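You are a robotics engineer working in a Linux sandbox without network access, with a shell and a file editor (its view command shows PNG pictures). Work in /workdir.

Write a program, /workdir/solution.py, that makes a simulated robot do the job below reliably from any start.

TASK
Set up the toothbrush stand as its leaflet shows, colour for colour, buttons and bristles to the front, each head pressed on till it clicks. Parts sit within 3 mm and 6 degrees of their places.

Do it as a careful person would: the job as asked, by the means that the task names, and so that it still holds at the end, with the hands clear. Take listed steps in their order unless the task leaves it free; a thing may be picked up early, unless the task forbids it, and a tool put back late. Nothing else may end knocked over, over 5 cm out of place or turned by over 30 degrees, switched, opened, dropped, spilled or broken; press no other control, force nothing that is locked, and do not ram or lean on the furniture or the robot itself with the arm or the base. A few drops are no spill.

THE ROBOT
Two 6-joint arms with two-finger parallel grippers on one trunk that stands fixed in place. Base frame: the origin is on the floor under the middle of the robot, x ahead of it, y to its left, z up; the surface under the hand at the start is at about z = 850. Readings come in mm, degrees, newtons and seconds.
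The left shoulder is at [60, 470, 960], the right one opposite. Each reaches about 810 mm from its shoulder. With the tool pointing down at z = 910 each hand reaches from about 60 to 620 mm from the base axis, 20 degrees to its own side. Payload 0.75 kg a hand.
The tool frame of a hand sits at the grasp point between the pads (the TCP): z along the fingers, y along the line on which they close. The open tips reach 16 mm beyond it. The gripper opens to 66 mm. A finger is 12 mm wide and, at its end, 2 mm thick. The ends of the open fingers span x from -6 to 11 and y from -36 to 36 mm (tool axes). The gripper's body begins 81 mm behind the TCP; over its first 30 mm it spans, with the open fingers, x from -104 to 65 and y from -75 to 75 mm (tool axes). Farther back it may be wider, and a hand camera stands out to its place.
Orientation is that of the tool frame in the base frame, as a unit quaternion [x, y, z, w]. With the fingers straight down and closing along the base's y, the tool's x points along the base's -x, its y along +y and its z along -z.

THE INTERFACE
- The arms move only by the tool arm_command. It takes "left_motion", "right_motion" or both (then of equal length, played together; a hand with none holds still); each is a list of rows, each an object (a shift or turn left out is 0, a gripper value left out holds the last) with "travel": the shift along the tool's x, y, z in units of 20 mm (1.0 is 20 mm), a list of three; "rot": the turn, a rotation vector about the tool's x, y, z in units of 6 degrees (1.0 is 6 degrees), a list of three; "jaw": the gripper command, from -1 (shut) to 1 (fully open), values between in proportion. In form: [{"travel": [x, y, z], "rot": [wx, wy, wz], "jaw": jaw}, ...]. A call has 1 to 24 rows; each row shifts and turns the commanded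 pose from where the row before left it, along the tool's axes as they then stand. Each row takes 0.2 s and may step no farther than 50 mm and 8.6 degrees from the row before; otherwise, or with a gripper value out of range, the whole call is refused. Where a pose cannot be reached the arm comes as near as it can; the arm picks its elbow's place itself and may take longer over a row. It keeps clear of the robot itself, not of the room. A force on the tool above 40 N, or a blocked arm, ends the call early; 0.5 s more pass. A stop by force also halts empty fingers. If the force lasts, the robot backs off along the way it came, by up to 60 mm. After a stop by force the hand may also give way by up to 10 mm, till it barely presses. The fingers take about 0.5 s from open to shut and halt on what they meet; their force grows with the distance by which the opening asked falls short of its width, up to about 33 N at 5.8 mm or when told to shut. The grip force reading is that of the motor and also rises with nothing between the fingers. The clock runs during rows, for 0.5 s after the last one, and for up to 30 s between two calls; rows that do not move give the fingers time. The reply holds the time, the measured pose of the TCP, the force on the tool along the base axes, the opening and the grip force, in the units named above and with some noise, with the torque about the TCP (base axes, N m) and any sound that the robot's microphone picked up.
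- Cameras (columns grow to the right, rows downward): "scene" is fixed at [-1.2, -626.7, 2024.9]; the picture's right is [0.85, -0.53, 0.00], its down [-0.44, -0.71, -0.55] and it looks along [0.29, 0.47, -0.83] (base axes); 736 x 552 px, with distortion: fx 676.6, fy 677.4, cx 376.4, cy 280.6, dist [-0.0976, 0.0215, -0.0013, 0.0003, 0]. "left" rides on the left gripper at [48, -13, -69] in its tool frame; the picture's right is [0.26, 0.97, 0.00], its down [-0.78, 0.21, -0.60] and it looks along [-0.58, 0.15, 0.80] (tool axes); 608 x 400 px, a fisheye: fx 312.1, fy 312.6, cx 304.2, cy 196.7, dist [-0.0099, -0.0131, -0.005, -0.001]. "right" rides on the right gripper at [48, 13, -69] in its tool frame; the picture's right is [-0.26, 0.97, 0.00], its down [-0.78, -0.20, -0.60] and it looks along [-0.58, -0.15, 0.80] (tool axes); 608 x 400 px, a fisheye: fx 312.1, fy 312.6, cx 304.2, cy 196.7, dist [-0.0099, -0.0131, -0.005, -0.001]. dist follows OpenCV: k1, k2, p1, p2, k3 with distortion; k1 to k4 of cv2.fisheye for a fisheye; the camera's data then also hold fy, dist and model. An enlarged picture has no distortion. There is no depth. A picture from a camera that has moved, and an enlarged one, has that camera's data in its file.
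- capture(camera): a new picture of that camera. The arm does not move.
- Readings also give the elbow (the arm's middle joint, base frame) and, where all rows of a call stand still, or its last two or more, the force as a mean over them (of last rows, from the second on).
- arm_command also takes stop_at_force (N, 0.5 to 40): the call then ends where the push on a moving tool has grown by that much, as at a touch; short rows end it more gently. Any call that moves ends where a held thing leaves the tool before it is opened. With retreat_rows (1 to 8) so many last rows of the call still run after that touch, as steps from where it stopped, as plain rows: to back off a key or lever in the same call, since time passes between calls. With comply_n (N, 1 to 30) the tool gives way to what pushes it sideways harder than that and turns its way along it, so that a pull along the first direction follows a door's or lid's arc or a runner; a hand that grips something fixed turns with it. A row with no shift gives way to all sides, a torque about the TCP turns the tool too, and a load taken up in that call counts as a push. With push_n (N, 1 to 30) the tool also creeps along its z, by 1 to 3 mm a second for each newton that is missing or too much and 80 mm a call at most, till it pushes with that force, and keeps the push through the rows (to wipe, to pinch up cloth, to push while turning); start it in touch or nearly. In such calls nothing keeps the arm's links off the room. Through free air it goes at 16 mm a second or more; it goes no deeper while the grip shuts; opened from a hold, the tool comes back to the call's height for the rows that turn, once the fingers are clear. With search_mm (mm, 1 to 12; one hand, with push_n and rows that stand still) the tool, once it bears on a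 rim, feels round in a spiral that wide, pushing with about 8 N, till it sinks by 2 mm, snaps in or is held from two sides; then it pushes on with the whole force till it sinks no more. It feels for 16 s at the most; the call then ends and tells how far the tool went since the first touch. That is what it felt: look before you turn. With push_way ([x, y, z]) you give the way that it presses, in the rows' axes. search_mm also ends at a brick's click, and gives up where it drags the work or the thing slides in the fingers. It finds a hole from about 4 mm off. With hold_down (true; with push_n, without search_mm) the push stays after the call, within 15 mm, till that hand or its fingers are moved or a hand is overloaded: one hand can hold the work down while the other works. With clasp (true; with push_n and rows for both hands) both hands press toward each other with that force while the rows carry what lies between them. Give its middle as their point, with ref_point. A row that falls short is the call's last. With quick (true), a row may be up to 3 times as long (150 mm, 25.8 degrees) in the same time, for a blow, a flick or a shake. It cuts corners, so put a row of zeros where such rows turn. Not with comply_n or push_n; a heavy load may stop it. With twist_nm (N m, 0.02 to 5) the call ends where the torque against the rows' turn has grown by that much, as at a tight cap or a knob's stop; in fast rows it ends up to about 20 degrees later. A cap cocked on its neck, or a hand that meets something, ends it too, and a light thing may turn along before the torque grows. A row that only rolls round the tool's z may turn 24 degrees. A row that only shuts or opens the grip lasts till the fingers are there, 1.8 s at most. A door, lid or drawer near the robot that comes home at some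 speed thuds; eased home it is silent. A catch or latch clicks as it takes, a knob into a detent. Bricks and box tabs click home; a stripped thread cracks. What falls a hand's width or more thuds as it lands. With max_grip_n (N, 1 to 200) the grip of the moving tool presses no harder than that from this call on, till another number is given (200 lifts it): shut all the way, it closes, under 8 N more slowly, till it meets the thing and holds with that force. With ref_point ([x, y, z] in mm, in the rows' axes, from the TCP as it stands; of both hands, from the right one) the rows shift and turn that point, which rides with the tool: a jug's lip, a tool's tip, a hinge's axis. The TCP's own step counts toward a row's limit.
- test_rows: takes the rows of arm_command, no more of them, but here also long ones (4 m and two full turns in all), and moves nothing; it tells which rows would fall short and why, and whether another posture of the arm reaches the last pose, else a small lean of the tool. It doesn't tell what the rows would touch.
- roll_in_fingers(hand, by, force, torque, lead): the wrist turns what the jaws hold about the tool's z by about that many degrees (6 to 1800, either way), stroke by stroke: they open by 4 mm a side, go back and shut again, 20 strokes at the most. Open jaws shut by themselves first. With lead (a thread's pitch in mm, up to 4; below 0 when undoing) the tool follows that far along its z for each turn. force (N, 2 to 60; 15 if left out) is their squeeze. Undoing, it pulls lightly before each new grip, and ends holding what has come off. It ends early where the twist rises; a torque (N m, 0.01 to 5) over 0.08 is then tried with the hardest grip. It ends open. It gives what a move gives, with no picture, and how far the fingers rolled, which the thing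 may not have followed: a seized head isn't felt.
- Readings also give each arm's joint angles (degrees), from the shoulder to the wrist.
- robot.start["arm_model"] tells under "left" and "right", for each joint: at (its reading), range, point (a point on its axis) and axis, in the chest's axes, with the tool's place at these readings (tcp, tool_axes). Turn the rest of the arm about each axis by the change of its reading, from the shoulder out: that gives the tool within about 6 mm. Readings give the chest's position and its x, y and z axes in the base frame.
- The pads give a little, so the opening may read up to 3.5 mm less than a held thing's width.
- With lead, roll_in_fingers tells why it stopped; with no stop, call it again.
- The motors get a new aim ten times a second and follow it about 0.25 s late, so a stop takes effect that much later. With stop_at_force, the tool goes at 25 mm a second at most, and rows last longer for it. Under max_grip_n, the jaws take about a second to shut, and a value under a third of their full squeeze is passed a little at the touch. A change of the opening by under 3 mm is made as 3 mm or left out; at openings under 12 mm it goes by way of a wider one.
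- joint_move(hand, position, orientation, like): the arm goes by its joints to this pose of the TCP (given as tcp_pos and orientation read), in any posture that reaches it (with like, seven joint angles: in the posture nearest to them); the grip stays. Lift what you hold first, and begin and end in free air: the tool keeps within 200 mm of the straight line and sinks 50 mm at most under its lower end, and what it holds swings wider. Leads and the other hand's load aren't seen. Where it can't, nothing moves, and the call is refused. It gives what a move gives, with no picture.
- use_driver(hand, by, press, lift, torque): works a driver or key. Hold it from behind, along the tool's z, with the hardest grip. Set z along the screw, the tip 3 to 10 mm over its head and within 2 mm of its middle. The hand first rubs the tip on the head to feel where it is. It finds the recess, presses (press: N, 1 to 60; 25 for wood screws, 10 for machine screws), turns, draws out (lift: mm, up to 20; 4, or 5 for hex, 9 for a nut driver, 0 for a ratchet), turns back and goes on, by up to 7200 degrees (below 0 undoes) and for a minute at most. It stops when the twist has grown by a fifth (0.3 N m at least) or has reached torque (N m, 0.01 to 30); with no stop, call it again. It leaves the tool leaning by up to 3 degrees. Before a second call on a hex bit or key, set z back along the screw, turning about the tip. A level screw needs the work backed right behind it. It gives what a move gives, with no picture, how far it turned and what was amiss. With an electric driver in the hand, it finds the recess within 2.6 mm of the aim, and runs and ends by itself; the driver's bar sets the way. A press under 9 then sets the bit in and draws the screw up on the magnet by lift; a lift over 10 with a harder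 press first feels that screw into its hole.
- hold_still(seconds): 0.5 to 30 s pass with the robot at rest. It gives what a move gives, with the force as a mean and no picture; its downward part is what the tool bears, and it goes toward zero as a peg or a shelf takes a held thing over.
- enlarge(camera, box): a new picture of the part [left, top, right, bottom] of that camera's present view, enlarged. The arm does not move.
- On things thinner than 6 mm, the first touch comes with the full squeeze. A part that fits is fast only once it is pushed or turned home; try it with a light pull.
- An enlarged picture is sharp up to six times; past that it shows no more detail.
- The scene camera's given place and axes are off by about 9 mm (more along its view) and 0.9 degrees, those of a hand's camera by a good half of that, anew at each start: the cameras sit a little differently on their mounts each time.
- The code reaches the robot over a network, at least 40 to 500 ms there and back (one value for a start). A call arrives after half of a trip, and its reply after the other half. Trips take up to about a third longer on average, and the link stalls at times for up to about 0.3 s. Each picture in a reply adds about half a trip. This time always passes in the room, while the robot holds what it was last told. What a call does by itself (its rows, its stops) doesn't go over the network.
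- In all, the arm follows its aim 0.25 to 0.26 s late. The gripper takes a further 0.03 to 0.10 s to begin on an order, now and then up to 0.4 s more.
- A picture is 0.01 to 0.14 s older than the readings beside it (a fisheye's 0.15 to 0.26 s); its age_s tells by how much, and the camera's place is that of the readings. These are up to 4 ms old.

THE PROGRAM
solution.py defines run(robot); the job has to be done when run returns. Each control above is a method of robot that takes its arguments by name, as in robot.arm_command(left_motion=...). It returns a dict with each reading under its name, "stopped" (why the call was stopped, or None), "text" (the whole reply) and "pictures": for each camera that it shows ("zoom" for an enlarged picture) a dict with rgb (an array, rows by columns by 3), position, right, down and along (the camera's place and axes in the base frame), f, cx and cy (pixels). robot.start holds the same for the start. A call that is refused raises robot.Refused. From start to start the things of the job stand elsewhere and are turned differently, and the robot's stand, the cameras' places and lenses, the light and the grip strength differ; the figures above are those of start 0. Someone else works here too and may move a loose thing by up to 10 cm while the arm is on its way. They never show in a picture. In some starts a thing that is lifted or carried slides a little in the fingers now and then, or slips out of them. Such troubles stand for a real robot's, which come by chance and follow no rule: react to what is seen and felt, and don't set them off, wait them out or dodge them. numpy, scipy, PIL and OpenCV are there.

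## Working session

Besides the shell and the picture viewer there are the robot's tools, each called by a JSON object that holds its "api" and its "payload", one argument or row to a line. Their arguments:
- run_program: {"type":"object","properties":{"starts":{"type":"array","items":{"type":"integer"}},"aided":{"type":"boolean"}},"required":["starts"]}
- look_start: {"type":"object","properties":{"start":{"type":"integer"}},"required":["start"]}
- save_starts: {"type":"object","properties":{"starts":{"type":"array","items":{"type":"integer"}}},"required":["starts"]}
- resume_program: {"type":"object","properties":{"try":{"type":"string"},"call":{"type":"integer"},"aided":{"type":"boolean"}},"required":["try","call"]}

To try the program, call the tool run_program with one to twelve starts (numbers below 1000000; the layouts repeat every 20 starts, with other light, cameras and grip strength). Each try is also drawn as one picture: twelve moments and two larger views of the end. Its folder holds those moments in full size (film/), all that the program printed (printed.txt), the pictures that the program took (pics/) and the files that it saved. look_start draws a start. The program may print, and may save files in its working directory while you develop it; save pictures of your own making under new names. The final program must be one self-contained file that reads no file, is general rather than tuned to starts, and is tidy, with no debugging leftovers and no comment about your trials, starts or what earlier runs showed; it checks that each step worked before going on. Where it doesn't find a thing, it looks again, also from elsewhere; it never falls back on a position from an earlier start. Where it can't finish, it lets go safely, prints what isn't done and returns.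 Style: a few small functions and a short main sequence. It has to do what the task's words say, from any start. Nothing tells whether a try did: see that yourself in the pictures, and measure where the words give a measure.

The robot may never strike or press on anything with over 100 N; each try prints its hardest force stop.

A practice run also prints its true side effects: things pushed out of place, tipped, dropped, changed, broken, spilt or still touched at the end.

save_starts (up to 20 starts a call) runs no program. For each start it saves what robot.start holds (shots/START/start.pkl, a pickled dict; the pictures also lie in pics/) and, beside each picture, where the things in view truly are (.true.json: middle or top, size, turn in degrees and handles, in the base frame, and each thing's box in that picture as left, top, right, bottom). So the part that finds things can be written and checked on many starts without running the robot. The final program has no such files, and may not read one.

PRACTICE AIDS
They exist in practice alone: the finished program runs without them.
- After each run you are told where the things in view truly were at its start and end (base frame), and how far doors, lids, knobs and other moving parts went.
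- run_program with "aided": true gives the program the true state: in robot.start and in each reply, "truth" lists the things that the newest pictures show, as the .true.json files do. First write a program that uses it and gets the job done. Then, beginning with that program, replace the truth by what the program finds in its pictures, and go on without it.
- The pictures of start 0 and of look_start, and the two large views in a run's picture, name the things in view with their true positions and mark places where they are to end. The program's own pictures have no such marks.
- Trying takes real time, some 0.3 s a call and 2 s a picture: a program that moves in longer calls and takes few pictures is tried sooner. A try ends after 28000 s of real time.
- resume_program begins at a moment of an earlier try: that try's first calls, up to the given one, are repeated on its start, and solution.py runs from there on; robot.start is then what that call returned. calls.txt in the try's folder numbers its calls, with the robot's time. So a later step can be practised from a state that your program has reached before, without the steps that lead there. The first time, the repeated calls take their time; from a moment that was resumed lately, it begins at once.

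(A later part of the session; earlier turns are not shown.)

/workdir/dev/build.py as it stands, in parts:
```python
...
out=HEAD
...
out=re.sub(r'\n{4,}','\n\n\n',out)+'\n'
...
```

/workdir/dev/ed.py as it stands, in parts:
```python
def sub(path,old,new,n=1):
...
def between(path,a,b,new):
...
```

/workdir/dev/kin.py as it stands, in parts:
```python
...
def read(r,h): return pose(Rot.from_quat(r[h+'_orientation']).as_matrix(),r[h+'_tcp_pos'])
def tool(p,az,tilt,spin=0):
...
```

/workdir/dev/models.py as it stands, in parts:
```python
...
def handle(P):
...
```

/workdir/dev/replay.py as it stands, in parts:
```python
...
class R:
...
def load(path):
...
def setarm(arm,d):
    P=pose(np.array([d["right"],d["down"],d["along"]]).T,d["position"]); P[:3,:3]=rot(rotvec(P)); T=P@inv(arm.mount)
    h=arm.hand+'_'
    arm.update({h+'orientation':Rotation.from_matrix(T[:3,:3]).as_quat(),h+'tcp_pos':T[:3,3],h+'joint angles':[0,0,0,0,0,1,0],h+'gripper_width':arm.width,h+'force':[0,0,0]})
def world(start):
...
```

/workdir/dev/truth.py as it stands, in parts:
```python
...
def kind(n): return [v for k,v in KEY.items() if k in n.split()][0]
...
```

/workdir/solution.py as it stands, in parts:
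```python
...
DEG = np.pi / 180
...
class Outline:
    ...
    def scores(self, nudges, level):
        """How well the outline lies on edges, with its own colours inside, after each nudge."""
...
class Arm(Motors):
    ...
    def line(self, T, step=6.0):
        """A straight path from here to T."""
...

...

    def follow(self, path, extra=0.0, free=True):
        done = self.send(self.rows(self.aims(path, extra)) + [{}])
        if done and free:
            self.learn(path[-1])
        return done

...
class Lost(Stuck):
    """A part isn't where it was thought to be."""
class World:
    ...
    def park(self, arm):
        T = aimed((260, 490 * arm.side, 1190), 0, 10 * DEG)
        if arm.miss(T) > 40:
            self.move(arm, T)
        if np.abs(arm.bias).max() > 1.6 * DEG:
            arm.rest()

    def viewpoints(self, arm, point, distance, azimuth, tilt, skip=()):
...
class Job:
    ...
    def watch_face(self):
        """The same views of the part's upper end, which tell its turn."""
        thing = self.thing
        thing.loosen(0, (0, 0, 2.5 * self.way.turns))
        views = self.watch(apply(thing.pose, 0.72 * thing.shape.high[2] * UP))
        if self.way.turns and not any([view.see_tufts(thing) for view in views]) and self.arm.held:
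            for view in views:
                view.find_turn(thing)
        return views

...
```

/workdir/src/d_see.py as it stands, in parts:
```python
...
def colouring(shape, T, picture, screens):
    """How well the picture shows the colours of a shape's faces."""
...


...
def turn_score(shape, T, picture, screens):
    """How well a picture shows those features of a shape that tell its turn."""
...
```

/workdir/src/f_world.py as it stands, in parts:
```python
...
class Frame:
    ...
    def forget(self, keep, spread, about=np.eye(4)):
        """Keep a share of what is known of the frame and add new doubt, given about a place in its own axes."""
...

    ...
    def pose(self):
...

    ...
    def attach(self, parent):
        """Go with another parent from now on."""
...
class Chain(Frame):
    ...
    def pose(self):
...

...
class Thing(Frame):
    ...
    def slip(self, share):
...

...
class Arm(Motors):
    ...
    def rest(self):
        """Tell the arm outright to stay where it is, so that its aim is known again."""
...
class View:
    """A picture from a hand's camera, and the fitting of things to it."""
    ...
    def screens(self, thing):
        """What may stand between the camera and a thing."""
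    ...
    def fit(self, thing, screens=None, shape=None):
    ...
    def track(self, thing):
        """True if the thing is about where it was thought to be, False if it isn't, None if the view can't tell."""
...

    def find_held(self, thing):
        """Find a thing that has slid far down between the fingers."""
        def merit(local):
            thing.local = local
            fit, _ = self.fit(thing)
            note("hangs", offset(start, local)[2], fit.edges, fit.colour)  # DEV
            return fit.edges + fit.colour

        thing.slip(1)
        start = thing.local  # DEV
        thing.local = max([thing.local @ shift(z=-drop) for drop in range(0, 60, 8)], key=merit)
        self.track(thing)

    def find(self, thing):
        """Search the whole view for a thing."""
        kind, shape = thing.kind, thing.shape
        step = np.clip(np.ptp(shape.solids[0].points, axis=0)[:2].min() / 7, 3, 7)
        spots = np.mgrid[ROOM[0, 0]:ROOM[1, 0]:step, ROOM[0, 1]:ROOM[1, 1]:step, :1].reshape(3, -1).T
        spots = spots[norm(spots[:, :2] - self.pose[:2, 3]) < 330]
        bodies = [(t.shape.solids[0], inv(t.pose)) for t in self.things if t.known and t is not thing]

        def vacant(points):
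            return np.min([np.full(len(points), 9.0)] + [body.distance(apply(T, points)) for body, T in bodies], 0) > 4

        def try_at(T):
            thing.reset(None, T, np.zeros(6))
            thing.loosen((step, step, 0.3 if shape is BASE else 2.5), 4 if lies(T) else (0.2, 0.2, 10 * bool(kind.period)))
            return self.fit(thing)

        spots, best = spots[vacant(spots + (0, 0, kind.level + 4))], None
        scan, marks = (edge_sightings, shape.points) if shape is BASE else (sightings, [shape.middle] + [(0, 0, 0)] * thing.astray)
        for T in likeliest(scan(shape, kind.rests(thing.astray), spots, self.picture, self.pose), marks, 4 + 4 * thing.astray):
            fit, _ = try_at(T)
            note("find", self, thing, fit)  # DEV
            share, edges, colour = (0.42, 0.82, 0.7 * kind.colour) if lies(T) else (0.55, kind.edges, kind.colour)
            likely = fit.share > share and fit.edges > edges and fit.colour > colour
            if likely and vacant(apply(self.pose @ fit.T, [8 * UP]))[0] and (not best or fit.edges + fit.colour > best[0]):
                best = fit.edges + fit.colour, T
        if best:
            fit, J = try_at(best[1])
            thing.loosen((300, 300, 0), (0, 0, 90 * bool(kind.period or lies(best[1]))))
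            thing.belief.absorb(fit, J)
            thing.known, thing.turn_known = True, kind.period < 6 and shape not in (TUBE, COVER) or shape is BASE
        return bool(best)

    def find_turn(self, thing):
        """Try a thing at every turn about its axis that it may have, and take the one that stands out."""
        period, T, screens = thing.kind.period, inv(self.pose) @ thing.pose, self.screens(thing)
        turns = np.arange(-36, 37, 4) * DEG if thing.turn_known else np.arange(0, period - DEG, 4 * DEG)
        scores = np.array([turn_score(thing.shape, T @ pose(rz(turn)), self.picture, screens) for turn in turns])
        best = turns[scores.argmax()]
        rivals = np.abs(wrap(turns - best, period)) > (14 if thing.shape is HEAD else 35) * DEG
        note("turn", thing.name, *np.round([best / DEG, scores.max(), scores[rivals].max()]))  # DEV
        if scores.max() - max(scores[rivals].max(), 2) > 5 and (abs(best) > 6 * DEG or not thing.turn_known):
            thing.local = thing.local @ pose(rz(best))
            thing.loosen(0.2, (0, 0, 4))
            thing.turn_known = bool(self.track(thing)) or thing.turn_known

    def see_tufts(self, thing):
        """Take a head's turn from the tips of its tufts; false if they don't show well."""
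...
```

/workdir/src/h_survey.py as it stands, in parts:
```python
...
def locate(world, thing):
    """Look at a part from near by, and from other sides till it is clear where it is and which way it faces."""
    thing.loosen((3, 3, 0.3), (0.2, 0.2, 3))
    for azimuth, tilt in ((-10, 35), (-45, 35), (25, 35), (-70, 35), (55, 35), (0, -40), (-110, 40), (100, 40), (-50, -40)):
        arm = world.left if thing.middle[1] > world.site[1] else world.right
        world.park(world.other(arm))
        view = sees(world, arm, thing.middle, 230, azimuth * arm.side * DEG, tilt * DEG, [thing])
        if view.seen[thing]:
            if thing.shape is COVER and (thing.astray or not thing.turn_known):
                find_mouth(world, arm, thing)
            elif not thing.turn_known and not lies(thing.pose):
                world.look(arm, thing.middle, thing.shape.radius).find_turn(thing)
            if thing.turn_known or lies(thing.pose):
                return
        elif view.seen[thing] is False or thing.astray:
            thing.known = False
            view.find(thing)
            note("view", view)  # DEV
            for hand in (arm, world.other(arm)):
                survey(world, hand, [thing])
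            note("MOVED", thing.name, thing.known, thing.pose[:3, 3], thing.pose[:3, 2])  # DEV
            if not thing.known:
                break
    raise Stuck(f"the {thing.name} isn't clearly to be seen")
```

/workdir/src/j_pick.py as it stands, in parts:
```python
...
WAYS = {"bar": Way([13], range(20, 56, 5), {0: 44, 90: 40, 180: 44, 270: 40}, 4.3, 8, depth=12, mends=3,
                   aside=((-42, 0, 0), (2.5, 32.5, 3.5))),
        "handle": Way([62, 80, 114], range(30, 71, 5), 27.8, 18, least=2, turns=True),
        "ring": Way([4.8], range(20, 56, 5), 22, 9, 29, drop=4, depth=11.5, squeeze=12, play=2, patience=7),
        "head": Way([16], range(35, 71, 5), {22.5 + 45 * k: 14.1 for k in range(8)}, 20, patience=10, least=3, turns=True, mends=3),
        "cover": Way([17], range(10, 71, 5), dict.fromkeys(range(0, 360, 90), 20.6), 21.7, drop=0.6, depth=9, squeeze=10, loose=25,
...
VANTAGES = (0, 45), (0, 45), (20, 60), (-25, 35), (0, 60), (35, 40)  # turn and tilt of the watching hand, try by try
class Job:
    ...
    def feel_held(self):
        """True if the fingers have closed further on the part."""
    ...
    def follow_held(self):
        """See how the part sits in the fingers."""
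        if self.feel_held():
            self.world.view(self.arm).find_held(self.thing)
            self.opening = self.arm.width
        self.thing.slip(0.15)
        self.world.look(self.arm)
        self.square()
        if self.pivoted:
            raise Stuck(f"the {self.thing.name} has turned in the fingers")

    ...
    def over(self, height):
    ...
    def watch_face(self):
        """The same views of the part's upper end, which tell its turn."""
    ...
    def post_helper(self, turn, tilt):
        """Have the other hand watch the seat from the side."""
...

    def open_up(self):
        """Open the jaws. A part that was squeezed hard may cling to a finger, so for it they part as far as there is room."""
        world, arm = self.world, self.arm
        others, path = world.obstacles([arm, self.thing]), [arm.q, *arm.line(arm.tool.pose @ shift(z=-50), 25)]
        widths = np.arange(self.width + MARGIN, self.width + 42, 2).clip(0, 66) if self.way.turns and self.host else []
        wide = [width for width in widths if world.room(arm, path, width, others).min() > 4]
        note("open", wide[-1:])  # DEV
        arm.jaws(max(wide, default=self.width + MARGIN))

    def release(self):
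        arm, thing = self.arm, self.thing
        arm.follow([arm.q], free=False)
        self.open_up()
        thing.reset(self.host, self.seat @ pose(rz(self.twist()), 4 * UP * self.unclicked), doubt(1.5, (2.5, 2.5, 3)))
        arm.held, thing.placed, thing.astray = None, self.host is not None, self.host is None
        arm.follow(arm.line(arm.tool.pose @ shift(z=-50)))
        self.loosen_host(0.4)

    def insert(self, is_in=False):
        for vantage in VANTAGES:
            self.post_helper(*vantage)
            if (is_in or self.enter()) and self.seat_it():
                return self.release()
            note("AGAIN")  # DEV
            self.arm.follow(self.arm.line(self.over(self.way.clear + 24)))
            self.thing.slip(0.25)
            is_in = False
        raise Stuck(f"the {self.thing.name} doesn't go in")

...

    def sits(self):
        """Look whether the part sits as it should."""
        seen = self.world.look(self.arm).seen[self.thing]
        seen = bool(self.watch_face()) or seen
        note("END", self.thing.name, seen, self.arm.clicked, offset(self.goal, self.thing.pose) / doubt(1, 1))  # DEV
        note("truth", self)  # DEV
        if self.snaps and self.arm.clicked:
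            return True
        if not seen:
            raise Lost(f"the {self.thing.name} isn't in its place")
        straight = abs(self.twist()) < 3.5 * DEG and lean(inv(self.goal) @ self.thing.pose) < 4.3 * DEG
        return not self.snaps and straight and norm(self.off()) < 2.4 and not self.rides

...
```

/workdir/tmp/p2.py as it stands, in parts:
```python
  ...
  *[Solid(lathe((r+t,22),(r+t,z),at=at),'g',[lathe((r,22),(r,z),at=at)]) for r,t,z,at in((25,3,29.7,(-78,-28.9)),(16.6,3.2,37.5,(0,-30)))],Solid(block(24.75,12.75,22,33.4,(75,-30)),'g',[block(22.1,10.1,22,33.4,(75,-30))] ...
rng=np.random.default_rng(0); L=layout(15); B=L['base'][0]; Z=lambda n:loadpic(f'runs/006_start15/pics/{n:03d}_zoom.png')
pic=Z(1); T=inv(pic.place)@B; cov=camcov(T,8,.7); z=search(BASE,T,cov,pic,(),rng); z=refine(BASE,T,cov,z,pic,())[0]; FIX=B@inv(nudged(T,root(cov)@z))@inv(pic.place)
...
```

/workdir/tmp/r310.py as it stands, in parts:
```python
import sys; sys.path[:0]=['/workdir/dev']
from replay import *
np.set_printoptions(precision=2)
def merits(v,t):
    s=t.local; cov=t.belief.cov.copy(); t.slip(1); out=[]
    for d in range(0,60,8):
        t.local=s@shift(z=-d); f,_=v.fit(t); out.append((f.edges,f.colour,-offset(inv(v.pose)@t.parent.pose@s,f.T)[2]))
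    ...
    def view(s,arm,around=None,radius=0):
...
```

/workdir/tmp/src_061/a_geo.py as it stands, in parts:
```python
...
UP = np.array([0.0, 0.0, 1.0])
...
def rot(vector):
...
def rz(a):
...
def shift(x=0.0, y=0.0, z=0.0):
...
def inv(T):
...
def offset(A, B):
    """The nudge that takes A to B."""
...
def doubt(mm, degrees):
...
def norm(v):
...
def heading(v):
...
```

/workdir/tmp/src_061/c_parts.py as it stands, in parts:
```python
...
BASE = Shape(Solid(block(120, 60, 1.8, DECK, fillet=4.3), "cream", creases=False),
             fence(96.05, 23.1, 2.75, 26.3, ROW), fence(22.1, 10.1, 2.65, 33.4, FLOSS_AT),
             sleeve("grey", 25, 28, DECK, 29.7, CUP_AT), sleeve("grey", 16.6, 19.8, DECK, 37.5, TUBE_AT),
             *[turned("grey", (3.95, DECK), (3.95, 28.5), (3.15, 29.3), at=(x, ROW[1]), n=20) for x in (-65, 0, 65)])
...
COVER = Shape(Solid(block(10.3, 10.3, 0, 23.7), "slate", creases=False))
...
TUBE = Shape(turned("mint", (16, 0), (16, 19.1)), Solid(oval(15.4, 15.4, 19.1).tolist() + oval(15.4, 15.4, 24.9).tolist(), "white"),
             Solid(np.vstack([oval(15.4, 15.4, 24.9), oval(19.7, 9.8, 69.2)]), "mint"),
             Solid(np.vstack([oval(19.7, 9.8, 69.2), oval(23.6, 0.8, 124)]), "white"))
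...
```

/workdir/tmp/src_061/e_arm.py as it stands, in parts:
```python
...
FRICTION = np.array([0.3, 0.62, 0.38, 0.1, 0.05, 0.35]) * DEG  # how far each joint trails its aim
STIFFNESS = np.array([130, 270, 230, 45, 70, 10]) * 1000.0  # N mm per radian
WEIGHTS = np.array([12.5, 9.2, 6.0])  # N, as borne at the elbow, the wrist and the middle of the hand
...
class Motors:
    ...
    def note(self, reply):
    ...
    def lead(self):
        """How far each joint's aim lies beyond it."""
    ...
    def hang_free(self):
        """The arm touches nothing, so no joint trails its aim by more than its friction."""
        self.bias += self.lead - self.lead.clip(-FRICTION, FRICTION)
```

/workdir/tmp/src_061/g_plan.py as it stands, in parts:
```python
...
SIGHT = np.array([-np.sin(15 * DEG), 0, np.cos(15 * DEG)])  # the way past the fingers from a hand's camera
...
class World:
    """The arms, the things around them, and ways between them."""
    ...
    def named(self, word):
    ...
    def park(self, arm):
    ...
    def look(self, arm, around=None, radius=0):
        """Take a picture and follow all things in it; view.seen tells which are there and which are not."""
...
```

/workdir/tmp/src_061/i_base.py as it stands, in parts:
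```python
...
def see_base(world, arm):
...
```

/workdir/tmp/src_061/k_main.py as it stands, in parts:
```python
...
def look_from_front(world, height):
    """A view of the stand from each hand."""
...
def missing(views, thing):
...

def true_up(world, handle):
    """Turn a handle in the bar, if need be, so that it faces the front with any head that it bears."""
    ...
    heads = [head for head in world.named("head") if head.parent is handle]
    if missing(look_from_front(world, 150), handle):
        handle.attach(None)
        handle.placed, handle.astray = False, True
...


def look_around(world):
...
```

```bash
cd /workdir && python - <<'EOF'
import sys; sys.path[:0]=['/workdir/dev']
from ed import *
between(F,"    def find_held(self, thing):","    def find(self, thing):",'''    def find_held(self, thing, margin):
        """Follow a thing that has slid far down between the fingers, if it then fits better by a margin."""
        def fit_at(drop):
            thing.local = start @ shift(z=-drop)
            return self.fit(thing)[0]

        start, cov = thing.local, thing.belief.cov.copy()
        plain = fit_at(0)
        thing.slip(1)
        best = max(map(fit_at, range(0, 60, 8)), key=lambda fit: fit.edges + fit.colour)
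        note("hangs", offset(plain.T, best.T)[2], plain.edges + plain.colour, best.edges + best.colour)  # DEV
        if best.edges + best.colour > plain.edges + plain.colour + margin:
            thing.local = inv(thing.parent.pose) @ self.pose @ best.T
            self.track(thing)
        else:
            thing.local, thing.belief.cov = start, cov

''')
sub(F,'''        spots, best = spots[vacant(spots + (0, 0, kind.level + 4))], None
''','''        spots, best, before = spots[vacant(spots + (0, 0, kind.level + 4))], None, (thing.parent, thing.local, thing.belief.cov.copy())
        rivals = [t.shape for t in self.things if t is not thing and "handle" in t.name and "handle" in thing.name]
''')
sub(F,'''            likely = fit.share > share and fit.edges > edges and fit.colour > colour
''','''            colour = max([colour] + [colouring(rival, fit.T, self.picture, self.screens(thing)) for rival in rivals])
            likely = fit.share > share and fit.edges > edges and fit.colour > colour
''')
sub(F,'''shape not in (TUBE, COVER) or shape is BASE
''','''shape not in (TUBE, COVER) or shape is BASE
        else:
            thing.parent, thing.local, thing.belief.cov = before
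''')
sub(E,'''        """The arm touches nothing, so no joint trails its aim by more than its friction."""
        self.bias += self.lead - self.lead.clip(-FRICTION, FRICTION)''','''        """Unless the arm bears on something, no joint trails its aim by more than its friction."""
        if self.pressing < TRAILING:
            self.bias += self.lead - self.lead.clip(-FRICTION, FRICTION)''')
sub(E,"STIFFNESS = np","TRAILING = 15  # the farthest that a free tool stays behind its aim\nSTIFFNESS = np")
sub(H,"        if view.seen[thing]:\n            if thing.shape is COVER","        seen = view.seen.get(thing, False)\n        if seen:\n            if thing.shape is COVER")
sub(H,"elif view.seen[thing] is False or thing.astray:","elif seen is False or thing.astray:")
sub(J,'''        """See how the part sits in the fingers."""
        if self.feel_held():
            self.world.view(self.arm).find_held(self.thing)
            self.opening = self.arm.width
''','''        """See how the part sits in the fingers; a handle may slide far without their feeling it."""
        felt = self.feel_held()
        if felt or self.way is WAYS["handle"]:
            self.world.view(self.arm).find_held(self.thing, -2 if felt else 0.28)
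            self.opening = self.arm.width
''')
sub(J,'''            note("AGAIN")  # DEV
''','''            note("AGAIN")  # DEV
            self.arm.rest()
''')
sub(J,'''        seen = self.world.look(self.arm).seen[self.thing]
        seen = bool(self.watch_face()) or seen
''','''        seen = self.world.look(self.arm).seen[self.thing]
        seen = bool(self.watch_face()) or seen or self.snaps and self.arm.clicked or self.look_again()
''')
sub(J,'''    def sits(self):''','''    def look_again(self):
        """Look for the part on the stand, wherever that has got to."""
        with contextlib.suppress(Stuck):
            see_base(self.world, self.helper)
        self.post_helper(*VANTAGES[2])
        return bool(self.watch_face())

    def sits(self):''')
sub(K,'''    if missing(look_from_front(world, 150), handle):
        handle.attach(None)''','''    if gone(world, handle):
        handle.attach(None)''')
sub(K,'''def true_up(world, handle):''','''def gone(world, handle):
    """True if a handle isn't on the stand, wherever that has got to."""
    if not missing(look_from_front(world, 150), handle):
        return False
    world.park(world.left)
    see_base(world, world.right)
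    return missing(look_from_front(world, 150), handle)


def true_up(world, handle):''')
EOF
grep -n "def see_base" -B1 -A8 src/i_base.py; sed -i 's/^def merits(v,t):/def merits(v,t):\n    s=t.local; c=t.belief.cov.copy(); v.find_held(t,0.28); d=offset(s,t.local)[2]; t.local=s; t.belief.cov=c; return f"slid {d:.1f}"\ndef old(v,t):/' tmp/r310.py; (timeout 40 python tmp/r310.py b > tmp/r310b.txt 2>&1 &) ; python tmp/r310.py a;  for s in 315 316 302; do python tmp/rall.py 061_start$s 1; done; awk '{print $NF}' tmp/r310b.txt | sort | uniq -c; cat tmp/rr/061_start316_0/log.txt | grep "?bar" | cut -c1-200; ls runs/061_start316/pics/*.png | head -24 | xargs -n1 basename | tr '\n' ' '
```

```text
68-
69:def see_base(world, arm):
70-    for azimuth in (-40, -10, -70):
71-        view = sees(world, arm, world.base.middle, 300, azimuth * arm.side * DEG, 20 * DEG, world.things)
72-        if view.seen[world.base] or view.find(world.base):
73-            note("base", world.base.pose[:3, 3], heading(world.base.pose[:, 0]) / DEG)  # DEV
74-            return
75-    raise Stuck("the base isn't to be seen")
76-
77-
True True
[-2.77  0.96 68.84]
slid -34.1
slid -34.0
slid -33.4
slid -21.8
061_start315 1 14 [1.09, 0.98, 0.91] [1.02, 1.0, 0.98] [110, 178, 247] whitH 0.90 pinkH 0.84 blacH - cove 0.68 head 0.83 tube 0.61 yellR 0.56 flos 0.71
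E Stuck('long') ['bar', 'green ring']
061_start316 1 17 [1.02, 1.0, 0.98] [1.02, 0.99, 0.99] [236, 304, 372] whitH - pinkH - blacH - cove 0.69 head 0.83 tube 0.64 yellR - flos 0.73
061_start302 1 14 [0.98, 1.0, 1.03] [0.91, 1.02, 1.11] [305, 372, 441] whitH 0.82 pinkH 0.74 blacH 0.70 cove 0.73 head 0.80 tube 0.79 yellR 0.38 flos -
     53 0.0
[0] view 26 l ?bar .98/.89/s.3/z3 ?bar .54/.63/s.3/z1 ?bar .64/.90/s.3/z3 ?bar .54/.47/s.3/z3 ?whitH .69/.86/s1.0/z1 ?whitH .83/.56/s1.0/z2 ?whitH .42/.83/s.3/z3 ?whitH .19/.31/s.3/z3 ?blacH .82/.78/s
000_left.png 000_right.png 000_scene.png 006_right.png 010_right.png 013_right.png 018_right.png 021_right.png 024_right.png 028_right.png 032_right.png 036_right.png 039_right.png 043_right.png 049_left.png 053_left.png 057_left.png 061_left.png 064_left.png 067_left.png 070_left.png 076_left.png 079_left.png 098_left.png 
```

```bash
cd /workdir && python - <<'EOF'
import sys; sys.path[:0]=['/workdir/dev']
from ed import *
old=open('/workdir/tmp/src_061/j_pick.py').read()
between(J,"    def open_up(self):","    def release(self):",old[old.index("    def open_up(self):"):old.index("    def release(self):")])
sub(J,'''            self.arm.rest()
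            self.arm.follow(self.arm.line(self.over(self.way.clear + 24)))
''','''            self.arm.follow(self.arm.line(self.over(self.way.clear + 24)))
            self.arm.refresh()
''')
sub(J," or seen or self.snaps and self.arm.clicked or self.look_again()\n"," or seen\n")
sub(J,'''        if not seen:
            raise Lost(f"the {self.thing.name} isn't in its place")''','''        if not seen and not self.look_again():
            raise Lost(f"the {self.thing.name} isn't in its place")''')
sub(G,'''        if np.abs(arm.bias).max() > 1.6 * DEG:
            arm.rest()
''','''        arm.refresh()
''')
sub(F,'''    def follow(self, path, extra=0.0, free=True):''','''    def refresh(self):
        """Start afresh if the learnt bias has grown past belief."""
        if np.abs(self.bias).max() > 1.6 * DEG:
            self.rest()

    def follow(self, path, extra=0.0, free=True):''')
EOF
python dev/build.py solution.py; diff tmp/solution_061.py solution.py; awk 'length>140' solution.py | wc -l; python - <<'EOF'
import ast,builtins,symtable
src=open('/workdir/solution.py').read(); g={}; exec(compile(src,'s','exec'),g)
def walk(t):
    for s in t.get_symbols():
        if s.is_global() and s.is_referenced() and s.get_name() not in g and not hasattr(builtins,s.get_name()): print('UNDEF',s.get_name(),t.get_name())
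    for c in t.get_children(): walk(c)
walk(symtable.symtable(src,'s','exec'))
EOF
head -30 dev/fake.py
```

```text
2125 lines
350c350
<     """A picture with its lens, and the edges in it."""
---
>     """A picture with its lens, and the edges in it; the gains take out the camera's colour cast."""
352c352
<     def __init__(self, data):
---
>     def __init__(self, data, gains=1.0):
360c360
<         self.light = self.rgb.astype(np.float32) + 30
---
>         self.light = self.rgb * np.float32(gains) + 30
616a617
> TRAILING = 15  # the farthest that a free tool stays behind its aim
715,716c716,718
<         """The arm touches nothing, so no joint trails its aim by more than its friction."""
<         self.bias += self.lead - self.lead.clip(-FRICTION, FRICTION)
---
>         """Unless the arm bears on something, no joint trails its aim by more than its friction."""
>         if self.pressing < TRAILING:
>             self.bias += self.lead - self.lead.clip(-FRICTION, FRICTION)
851c853
<         self.held, self.clicked, self.balked = None, False, False
---
>         self.held, self.clicked, self.balked, self.gains = None, False, False, np.ones(3)
915a918,922
>     def refresh(self):
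>         """Start afresh if the learnt bias has grown past belief."""
>         if np.abs(self.bias).max() > 1.6 * DEG:
>             self.rest()
> 
958c965
<         self.picture = Picture(data)
---
>         self.picture = Picture(data, arm.gains)
1014,1019c1021,1025
<     def find_held(self, thing):
<         """Find a thing that has slid far down between the fingers."""
<         def merit(local):
<             thing.local = local
<             fit, _ = self.fit(thing)
<             return fit.edges + fit.colour
---
>     def find_held(self, thing, margin):
>         """Follow a thing that has slid far down between the fingers, if it then fits better by a margin."""
>         def fit_at(drop):
>             thing.local = start @ shift(z=-drop)
>             return self.fit(thing)[0]
1020a1027,1028
>         start, cov = thing.local, thing.belief.cov.copy()
>         plain = fit_at(0)
1022,1023c1030,1035
<         thing.local = max([thing.local @ shift(z=-drop) for drop in range(0, 60, 8)], key=merit)
<         self.track(thing)
---
>         best = max(map(fit_at, range(0, 60, 8)), key=lambda fit: fit.edges + fit.colour)
>         if best.edges + best.colour > plain.edges + plain.colour + margin:
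>             thing.local = inv(thing.parent.pose) @ self.pose @ best.T
>             self.track(thing)
>         else:
>             thing.local, thing.belief.cov = start, cov
1041c1053,1054
<         spots, best = spots[vacant(spots + (0, 0, kind.level + 4))], None
---
>         spots, best, before = spots[vacant(spots + (0, 0, kind.level + 4))], None, (thing.parent, thing.local, thing.belief.cov.copy())
>         rivals = [t.shape for t in self.things if t is not thing and "handle" in t.name and "handle" in thing.name]
1045a1059
>             colour = max([colour] + [colouring(rival, fit.T, self.picture, self.screens(thing)) for rival in rivals])
1053a1068,1069
>         else:
>             thing.parent, thing.local, thing.belief.cov = before
1063c1079
<         if scores.max() - scores[rivals].max() > 5 and (abs(best) > 6 * DEG or not thing.turn_known):
---
>         if scores.max() - max(scores[rivals].max(), 2) > 5 and (abs(best) > 6 * DEG or not thing.turn_known):
1190,1191c1206
<         if np.abs(arm.bias).max() > 1.6 * DEG:
<             arm.rest()
---
>         arm.refresh()
1245a1261,1270
> def balance(view, base):
>     """Take half of the colour cast that the base's deck still shows out of a camera."""
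>     (points, normals, tones), T = base.shape.paint, inv(view.pose) @ base.pose
>     deck = points[(normals[:, 2] > 0.9) & (tones == TONES["cream"]).all(1)]
>     deck = deck[~base.shape.hides(deck, inv(T)[:3, 3]) & in_sight(deck, T, view.picture, view.screens(base))]
>     if view.seen.get(base) and len(deck) > 3:
>         cast = np.median(view.picture.tones_at(view.picture.project(apply(T, deck))), 0) - TONES["cream"]
>         view.arm.gains *= np.exp(-0.5 * (cast * (0, 1, 1)) @ np.linalg.inv(OPPONENTS))
> 
> 
1257a1283
>         balance(view, base)
1323c1349,1350
<         if view.seen[thing]:
---
>         seen = view.seen.get(thing, False)
>         if seen:
1330c1357
<         elif view.seen[thing] is False or thing.astray:
---
>         elif seen is False or thing.astray:
1601,1603c1628,1631
<         """See how the part sits in the fingers."""
<         if self.feel_held():
<             self.world.view(self.arm).find_held(self.thing)
---
>         """See how the part sits in the fingers; a handle may slide far without their feeling it."""
>         felt = self.feel_held()
>         if felt or self.way is WAYS["handle"]:
>             self.world.view(self.arm).find_held(self.thing, -2 if felt else 0.28)
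1727c1755,1756
<         """Turn the part, at the height where it is, to face the front."""
---
>         """Turn the part, at the height where it is, to face the front; a wide turn only where the hand has room."""
>         world, arm = self.world, self.arm
1730c1759,1760
<             if abs(self.twist()) < 1.3 * DEG:
---
>             twist, path = abs(self.twist()), arm.line(self.over(self.off()[2]), 3)
>             if twist < 1.3 * DEG or twist > 15 * DEG and world.room(arm, path, arm.width, world.obstacles([arm, self.thing])).min() < 1:
1732c1762
<             self.arm.follow(self.arm.line(self.over(self.off()[2]), 3), free=False)
---
>             arm.follow(path, free=False)
1780a1811
>             self.arm.refresh()
1802a1834,1840
>     def look_again(self):
>         """Look for the part on the stand, wherever that has got to."""
>         with contextlib.suppress(Stuck):
>             see_base(self.world, self.helper)
>         self.post_helper(*VANTAGES[2])
>         return bool(self.watch_face())
> 
1809c1847
<         if not seen:
---
>         if not seen and not self.look_again():
1968a2007,2015
> def gone(world, handle):
>     """True if a handle isn't on the stand, wherever that has got to."""
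>     if not missing(look_from_front(world, 150), handle):
>         return False
>     world.park(world.left)
>     see_base(world, world.right)
>     return missing(look_from_front(world, 150), handle)
> 
> 
1974c2021
<     if missing(look_from_front(world, 150), handle):
---
>     if gone(world, handle):
0
UNDEF low top
UNDEF high top
UNDEF x top
UNDEF y top
UNDEF z top
UNDEF colour top
UNDEF v top
UNDEF u top
UNDEF half top
UNDEF c top
UNDEF box top
UNDEF k top
"a world laid out from the truth"
import sys; sys.path[:0]=['/workdir/dev','/workdir/src']
import hooks
from k_main import *
from data import things
def fake(s):
    w=hooks.load('/workdir/runs/023_start4/st/91.pkl'); w.fixtures=[]
    for arm in(w.left,w.right): arm.chain.errors*=0; arm.tool.local=np.eye(4)
    for t in w.things: t.known=False; t.failed_grips=[]
    for k,T in things(s):
        n=k+' handle' if k in('white','black','pink') else k+' ring' if k in('blue','green','yellow') else k
        t=next(t for t in w.things if t.name==n and not t.known); t.reset(None,T,doubt(1,1)); t.known=t.turn_known=True
    furnish(w); return w
```

```bash
cd /workdir && cat > tmp/r311.py <<'EOF'
import sys; sys.path[:0]=['/workdir/dev']
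from replay import *
np.set_printoptions(precision=1)
P='/workdir/runs/061_start311/pics/'
pics=sorted(p for p in glob.glob(P+'*.png') if not p.split('/')[-1].startswith('000') and 'zoom' not in p)
w=world(311); it=iter(pics); World.visit=lambda s,a,p:True; World.park=lambda s,a:None
def view(s,arm,around=None,radius=0):
    p=next(it)
    while arm.hand not in p: p=next(it)
    d=load(p); setarm(arm,d); return View(s,arm,d)
World.view=view; look_around(w); w.fixtures=[]
for t in w.things: t.known=False
hs=w.named('handle'); it=iter([P+f for f in('684_right.png','683_left.png','684_right.png','694_left.png')])
v=w.view(w.right)
for t in hs:
    t.kind.level=872; print(t.name,v.find(t),t.middle); t.turn_known=True
w.look(w.left); w.look(w.right); w.left.width=42; w.look(w.left)
t=w.named('black')[0]; print(t.middle,heading(t.pose[:,0])/DEG)
for name,arm in(('704',w.left),('705',w.right)):
    d=load(P+name+'_zoom.png'); Rz=np.array([d['right'],d['down'],d['along']]).T; s=arm.mount[:3,:3].T@SIGHT
    if name=='705':
        ax=np.cross(UP,s); R=Rz@rot(ax/norm(ax)*np.arccos(s[2])).T; setarm(arm,dict(right=R[:,0],down=R[:,1],along=R[:,2],position=d['position']))
    arm.width=27 if name=='704' else 42; arm.tool.forget(1,doubt(3,1)); v=View(w,arm,d); print([(h.name,v.track(h)) for h in hs[::-1]])
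    T=inv(v.pose)@t.pose; sc=v.screens(t)
    print(name,heading(t.pose[:,0])/DEG,np.array([turn_score(t.shape,T@pose(rz(a*DEG)),v.picture,sc) for a in range(-36,37,4)]))
EOF
timeout 100 python tmp/r311.py
```

```text
white handle True [338.9 122.9 955.2]
black handle True [340.8  58.6 954. ]
pink handle True [337.9  -8.2 955.4]
[340.   58.2 954.9] -89.61818079266797
[('pink handle', False), ('black handle', True), ('white handle', None)]
704 -90.1944178936626 [ 4.2  1.2  0.5 -0.4  1.3  0.2 -1.8  0.1  9.8 17.3  1.3 -0.9 -1.  -1.4 -1.2 -1.4 -2.2 -1.4  1.4]
[('pink handle', True), ('black handle', False), ('white handle', False)]
705 -90.20780656822569 [-0.6 -1.3 -1.1 -1.3 -1.6 -1.7 -2.8 -1.9 -2.1  1.3  0.6  2.2  3.5  2.8  4.1  5.6  3.8  4.9  6.5]
```

```bash
cd /workdir && python - <<'EOF'
import sys; sys.path[:0]=['/workdir/dev']
from ed import *
sub(F,'''    def find_turn(self, thing):
        """Try a thing at every turn about its axis that it may have, and take the one that stands out."""
''','''    def best_turn(self, thing):
        """Try a thing at every turn about its axis that it may have: how clearly the best one stands out, and that turn."""
''')
sub(F,'''        if scores.max() - max(scores[rivals].max(), 2) > 5 and (''','''        return scores.max() - max(scores[rivals].max(), 3), best

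    def find_turn(self, thing):
        """Take in a thing's turn if it stands out."""
        clarity, best = self.best_turn(thing)
        if clarity > 5 and (''')
sub(J,'''        if self.way.turns and not any([view.see_tufts(thing) for view in views]) and self.arm.held:
            for view in views:
                view.find_turn(thing)
''','''        if views and self.way.turns and not any([view.see_tufts(thing) for view in views]) and self.arm.held:
            max(views, key=lambda view: view.best_turn(thing)).find_turn(thing)
''')
EOF
grep -n "def best_turn" -A20 src/f_world.py; cat >> tmp/r311.py <<'EOF'
    print(v.best_turn(t)); v.find_turn(t); print(heading(t.pose[:,0])/DEG)
EOF
timeout 100 python tmp/r311.py | tail -7; python dev/build.py solution.py; awk 'length>140' solution.py | wc -l; grep -c "DEV\| note(\"" solution.py; python -c "exec(open('solution.py').read())"; cp solution.py tmp/solution_062.py; rm -rf tmp/src_062; cp -r src tmp/src_062
```

```text
361:    def best_turn(self, thing):
362-        """Try a thing at every turn about its axis that it may have: how clearly the best one stands out, and that turn."""
363-        period, T, screens = thing.kind.period, inv(self.pose) @ thing.pose, self.screens(thing)
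364-        turns = np.arange(-36, 37, 4) * DEG if thing.turn_known else np.arange(0, period - DEG, 4 * DEG)
365-        scores = np.array([turn_score(thing.shape, T @ pose(rz(turn)), self.picture, screens) for turn in turns])
366-        best = turns[scores.argmax()]
367-        rivals = np.abs(wrap(turns - best, period)) > (14 if thing.shape is HEAD else 35) * DEG
368-        note("turn", thing.name, *np.round([best / DEG, scores.max(), scores[rivals].max()]))  # DEV
369-        return scores.max() - max(scores[rivals].max(), 3), best
370-
371-    def find_turn(self, thing):
372-        """Take in a thing's turn if it stands out."""
373-        clarity, best = self.best_turn(thing)
374-        if clarity > 5 and (abs(best) > 6 * DEG or not thing.turn_known):
375-            thing.local = thing.local @ pose(rz(best))
376-            thing.loosen(0.2, (0, 0, 4))
377-            thing.turn_known = bool(self.track(thing)) or thing.turn_known
378-
379-    def see_tufts(self, thing):
380-        """Take a head's turn from the tips of its tufts; false if they don't show well."""
381-        eye = apply(inv(thing.pose), self.pose[:3, 3])
704 -90.1944178936626 [ 4.2  1.2  0.5 -0.4  1.3  0.2 -1.8  0.1  9.8 17.3  1.3 -0.9 -1.  -1.4 -1.2 -1.4 -2.2 -1.4  1.4]
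(np.float64(13.075803725481816), np.float64(0.0))
-90.1944178936626
[('pink handle', True), ('black handle', False), ('white handle', False)]
705 -90.20780656822569 [-0.6 -1.3 -1.1 -1.3 -1.6 -1.7 -2.8 -1.9 -2.1  1.3  0.6  2.2  3.5  2.8  4.1  5.6  3.8  4.9  6.5]
(np.float64(3.535808749177436), np.float64(0.6283185307179586))
-90.20780656822569
2129 lines
0
0
```

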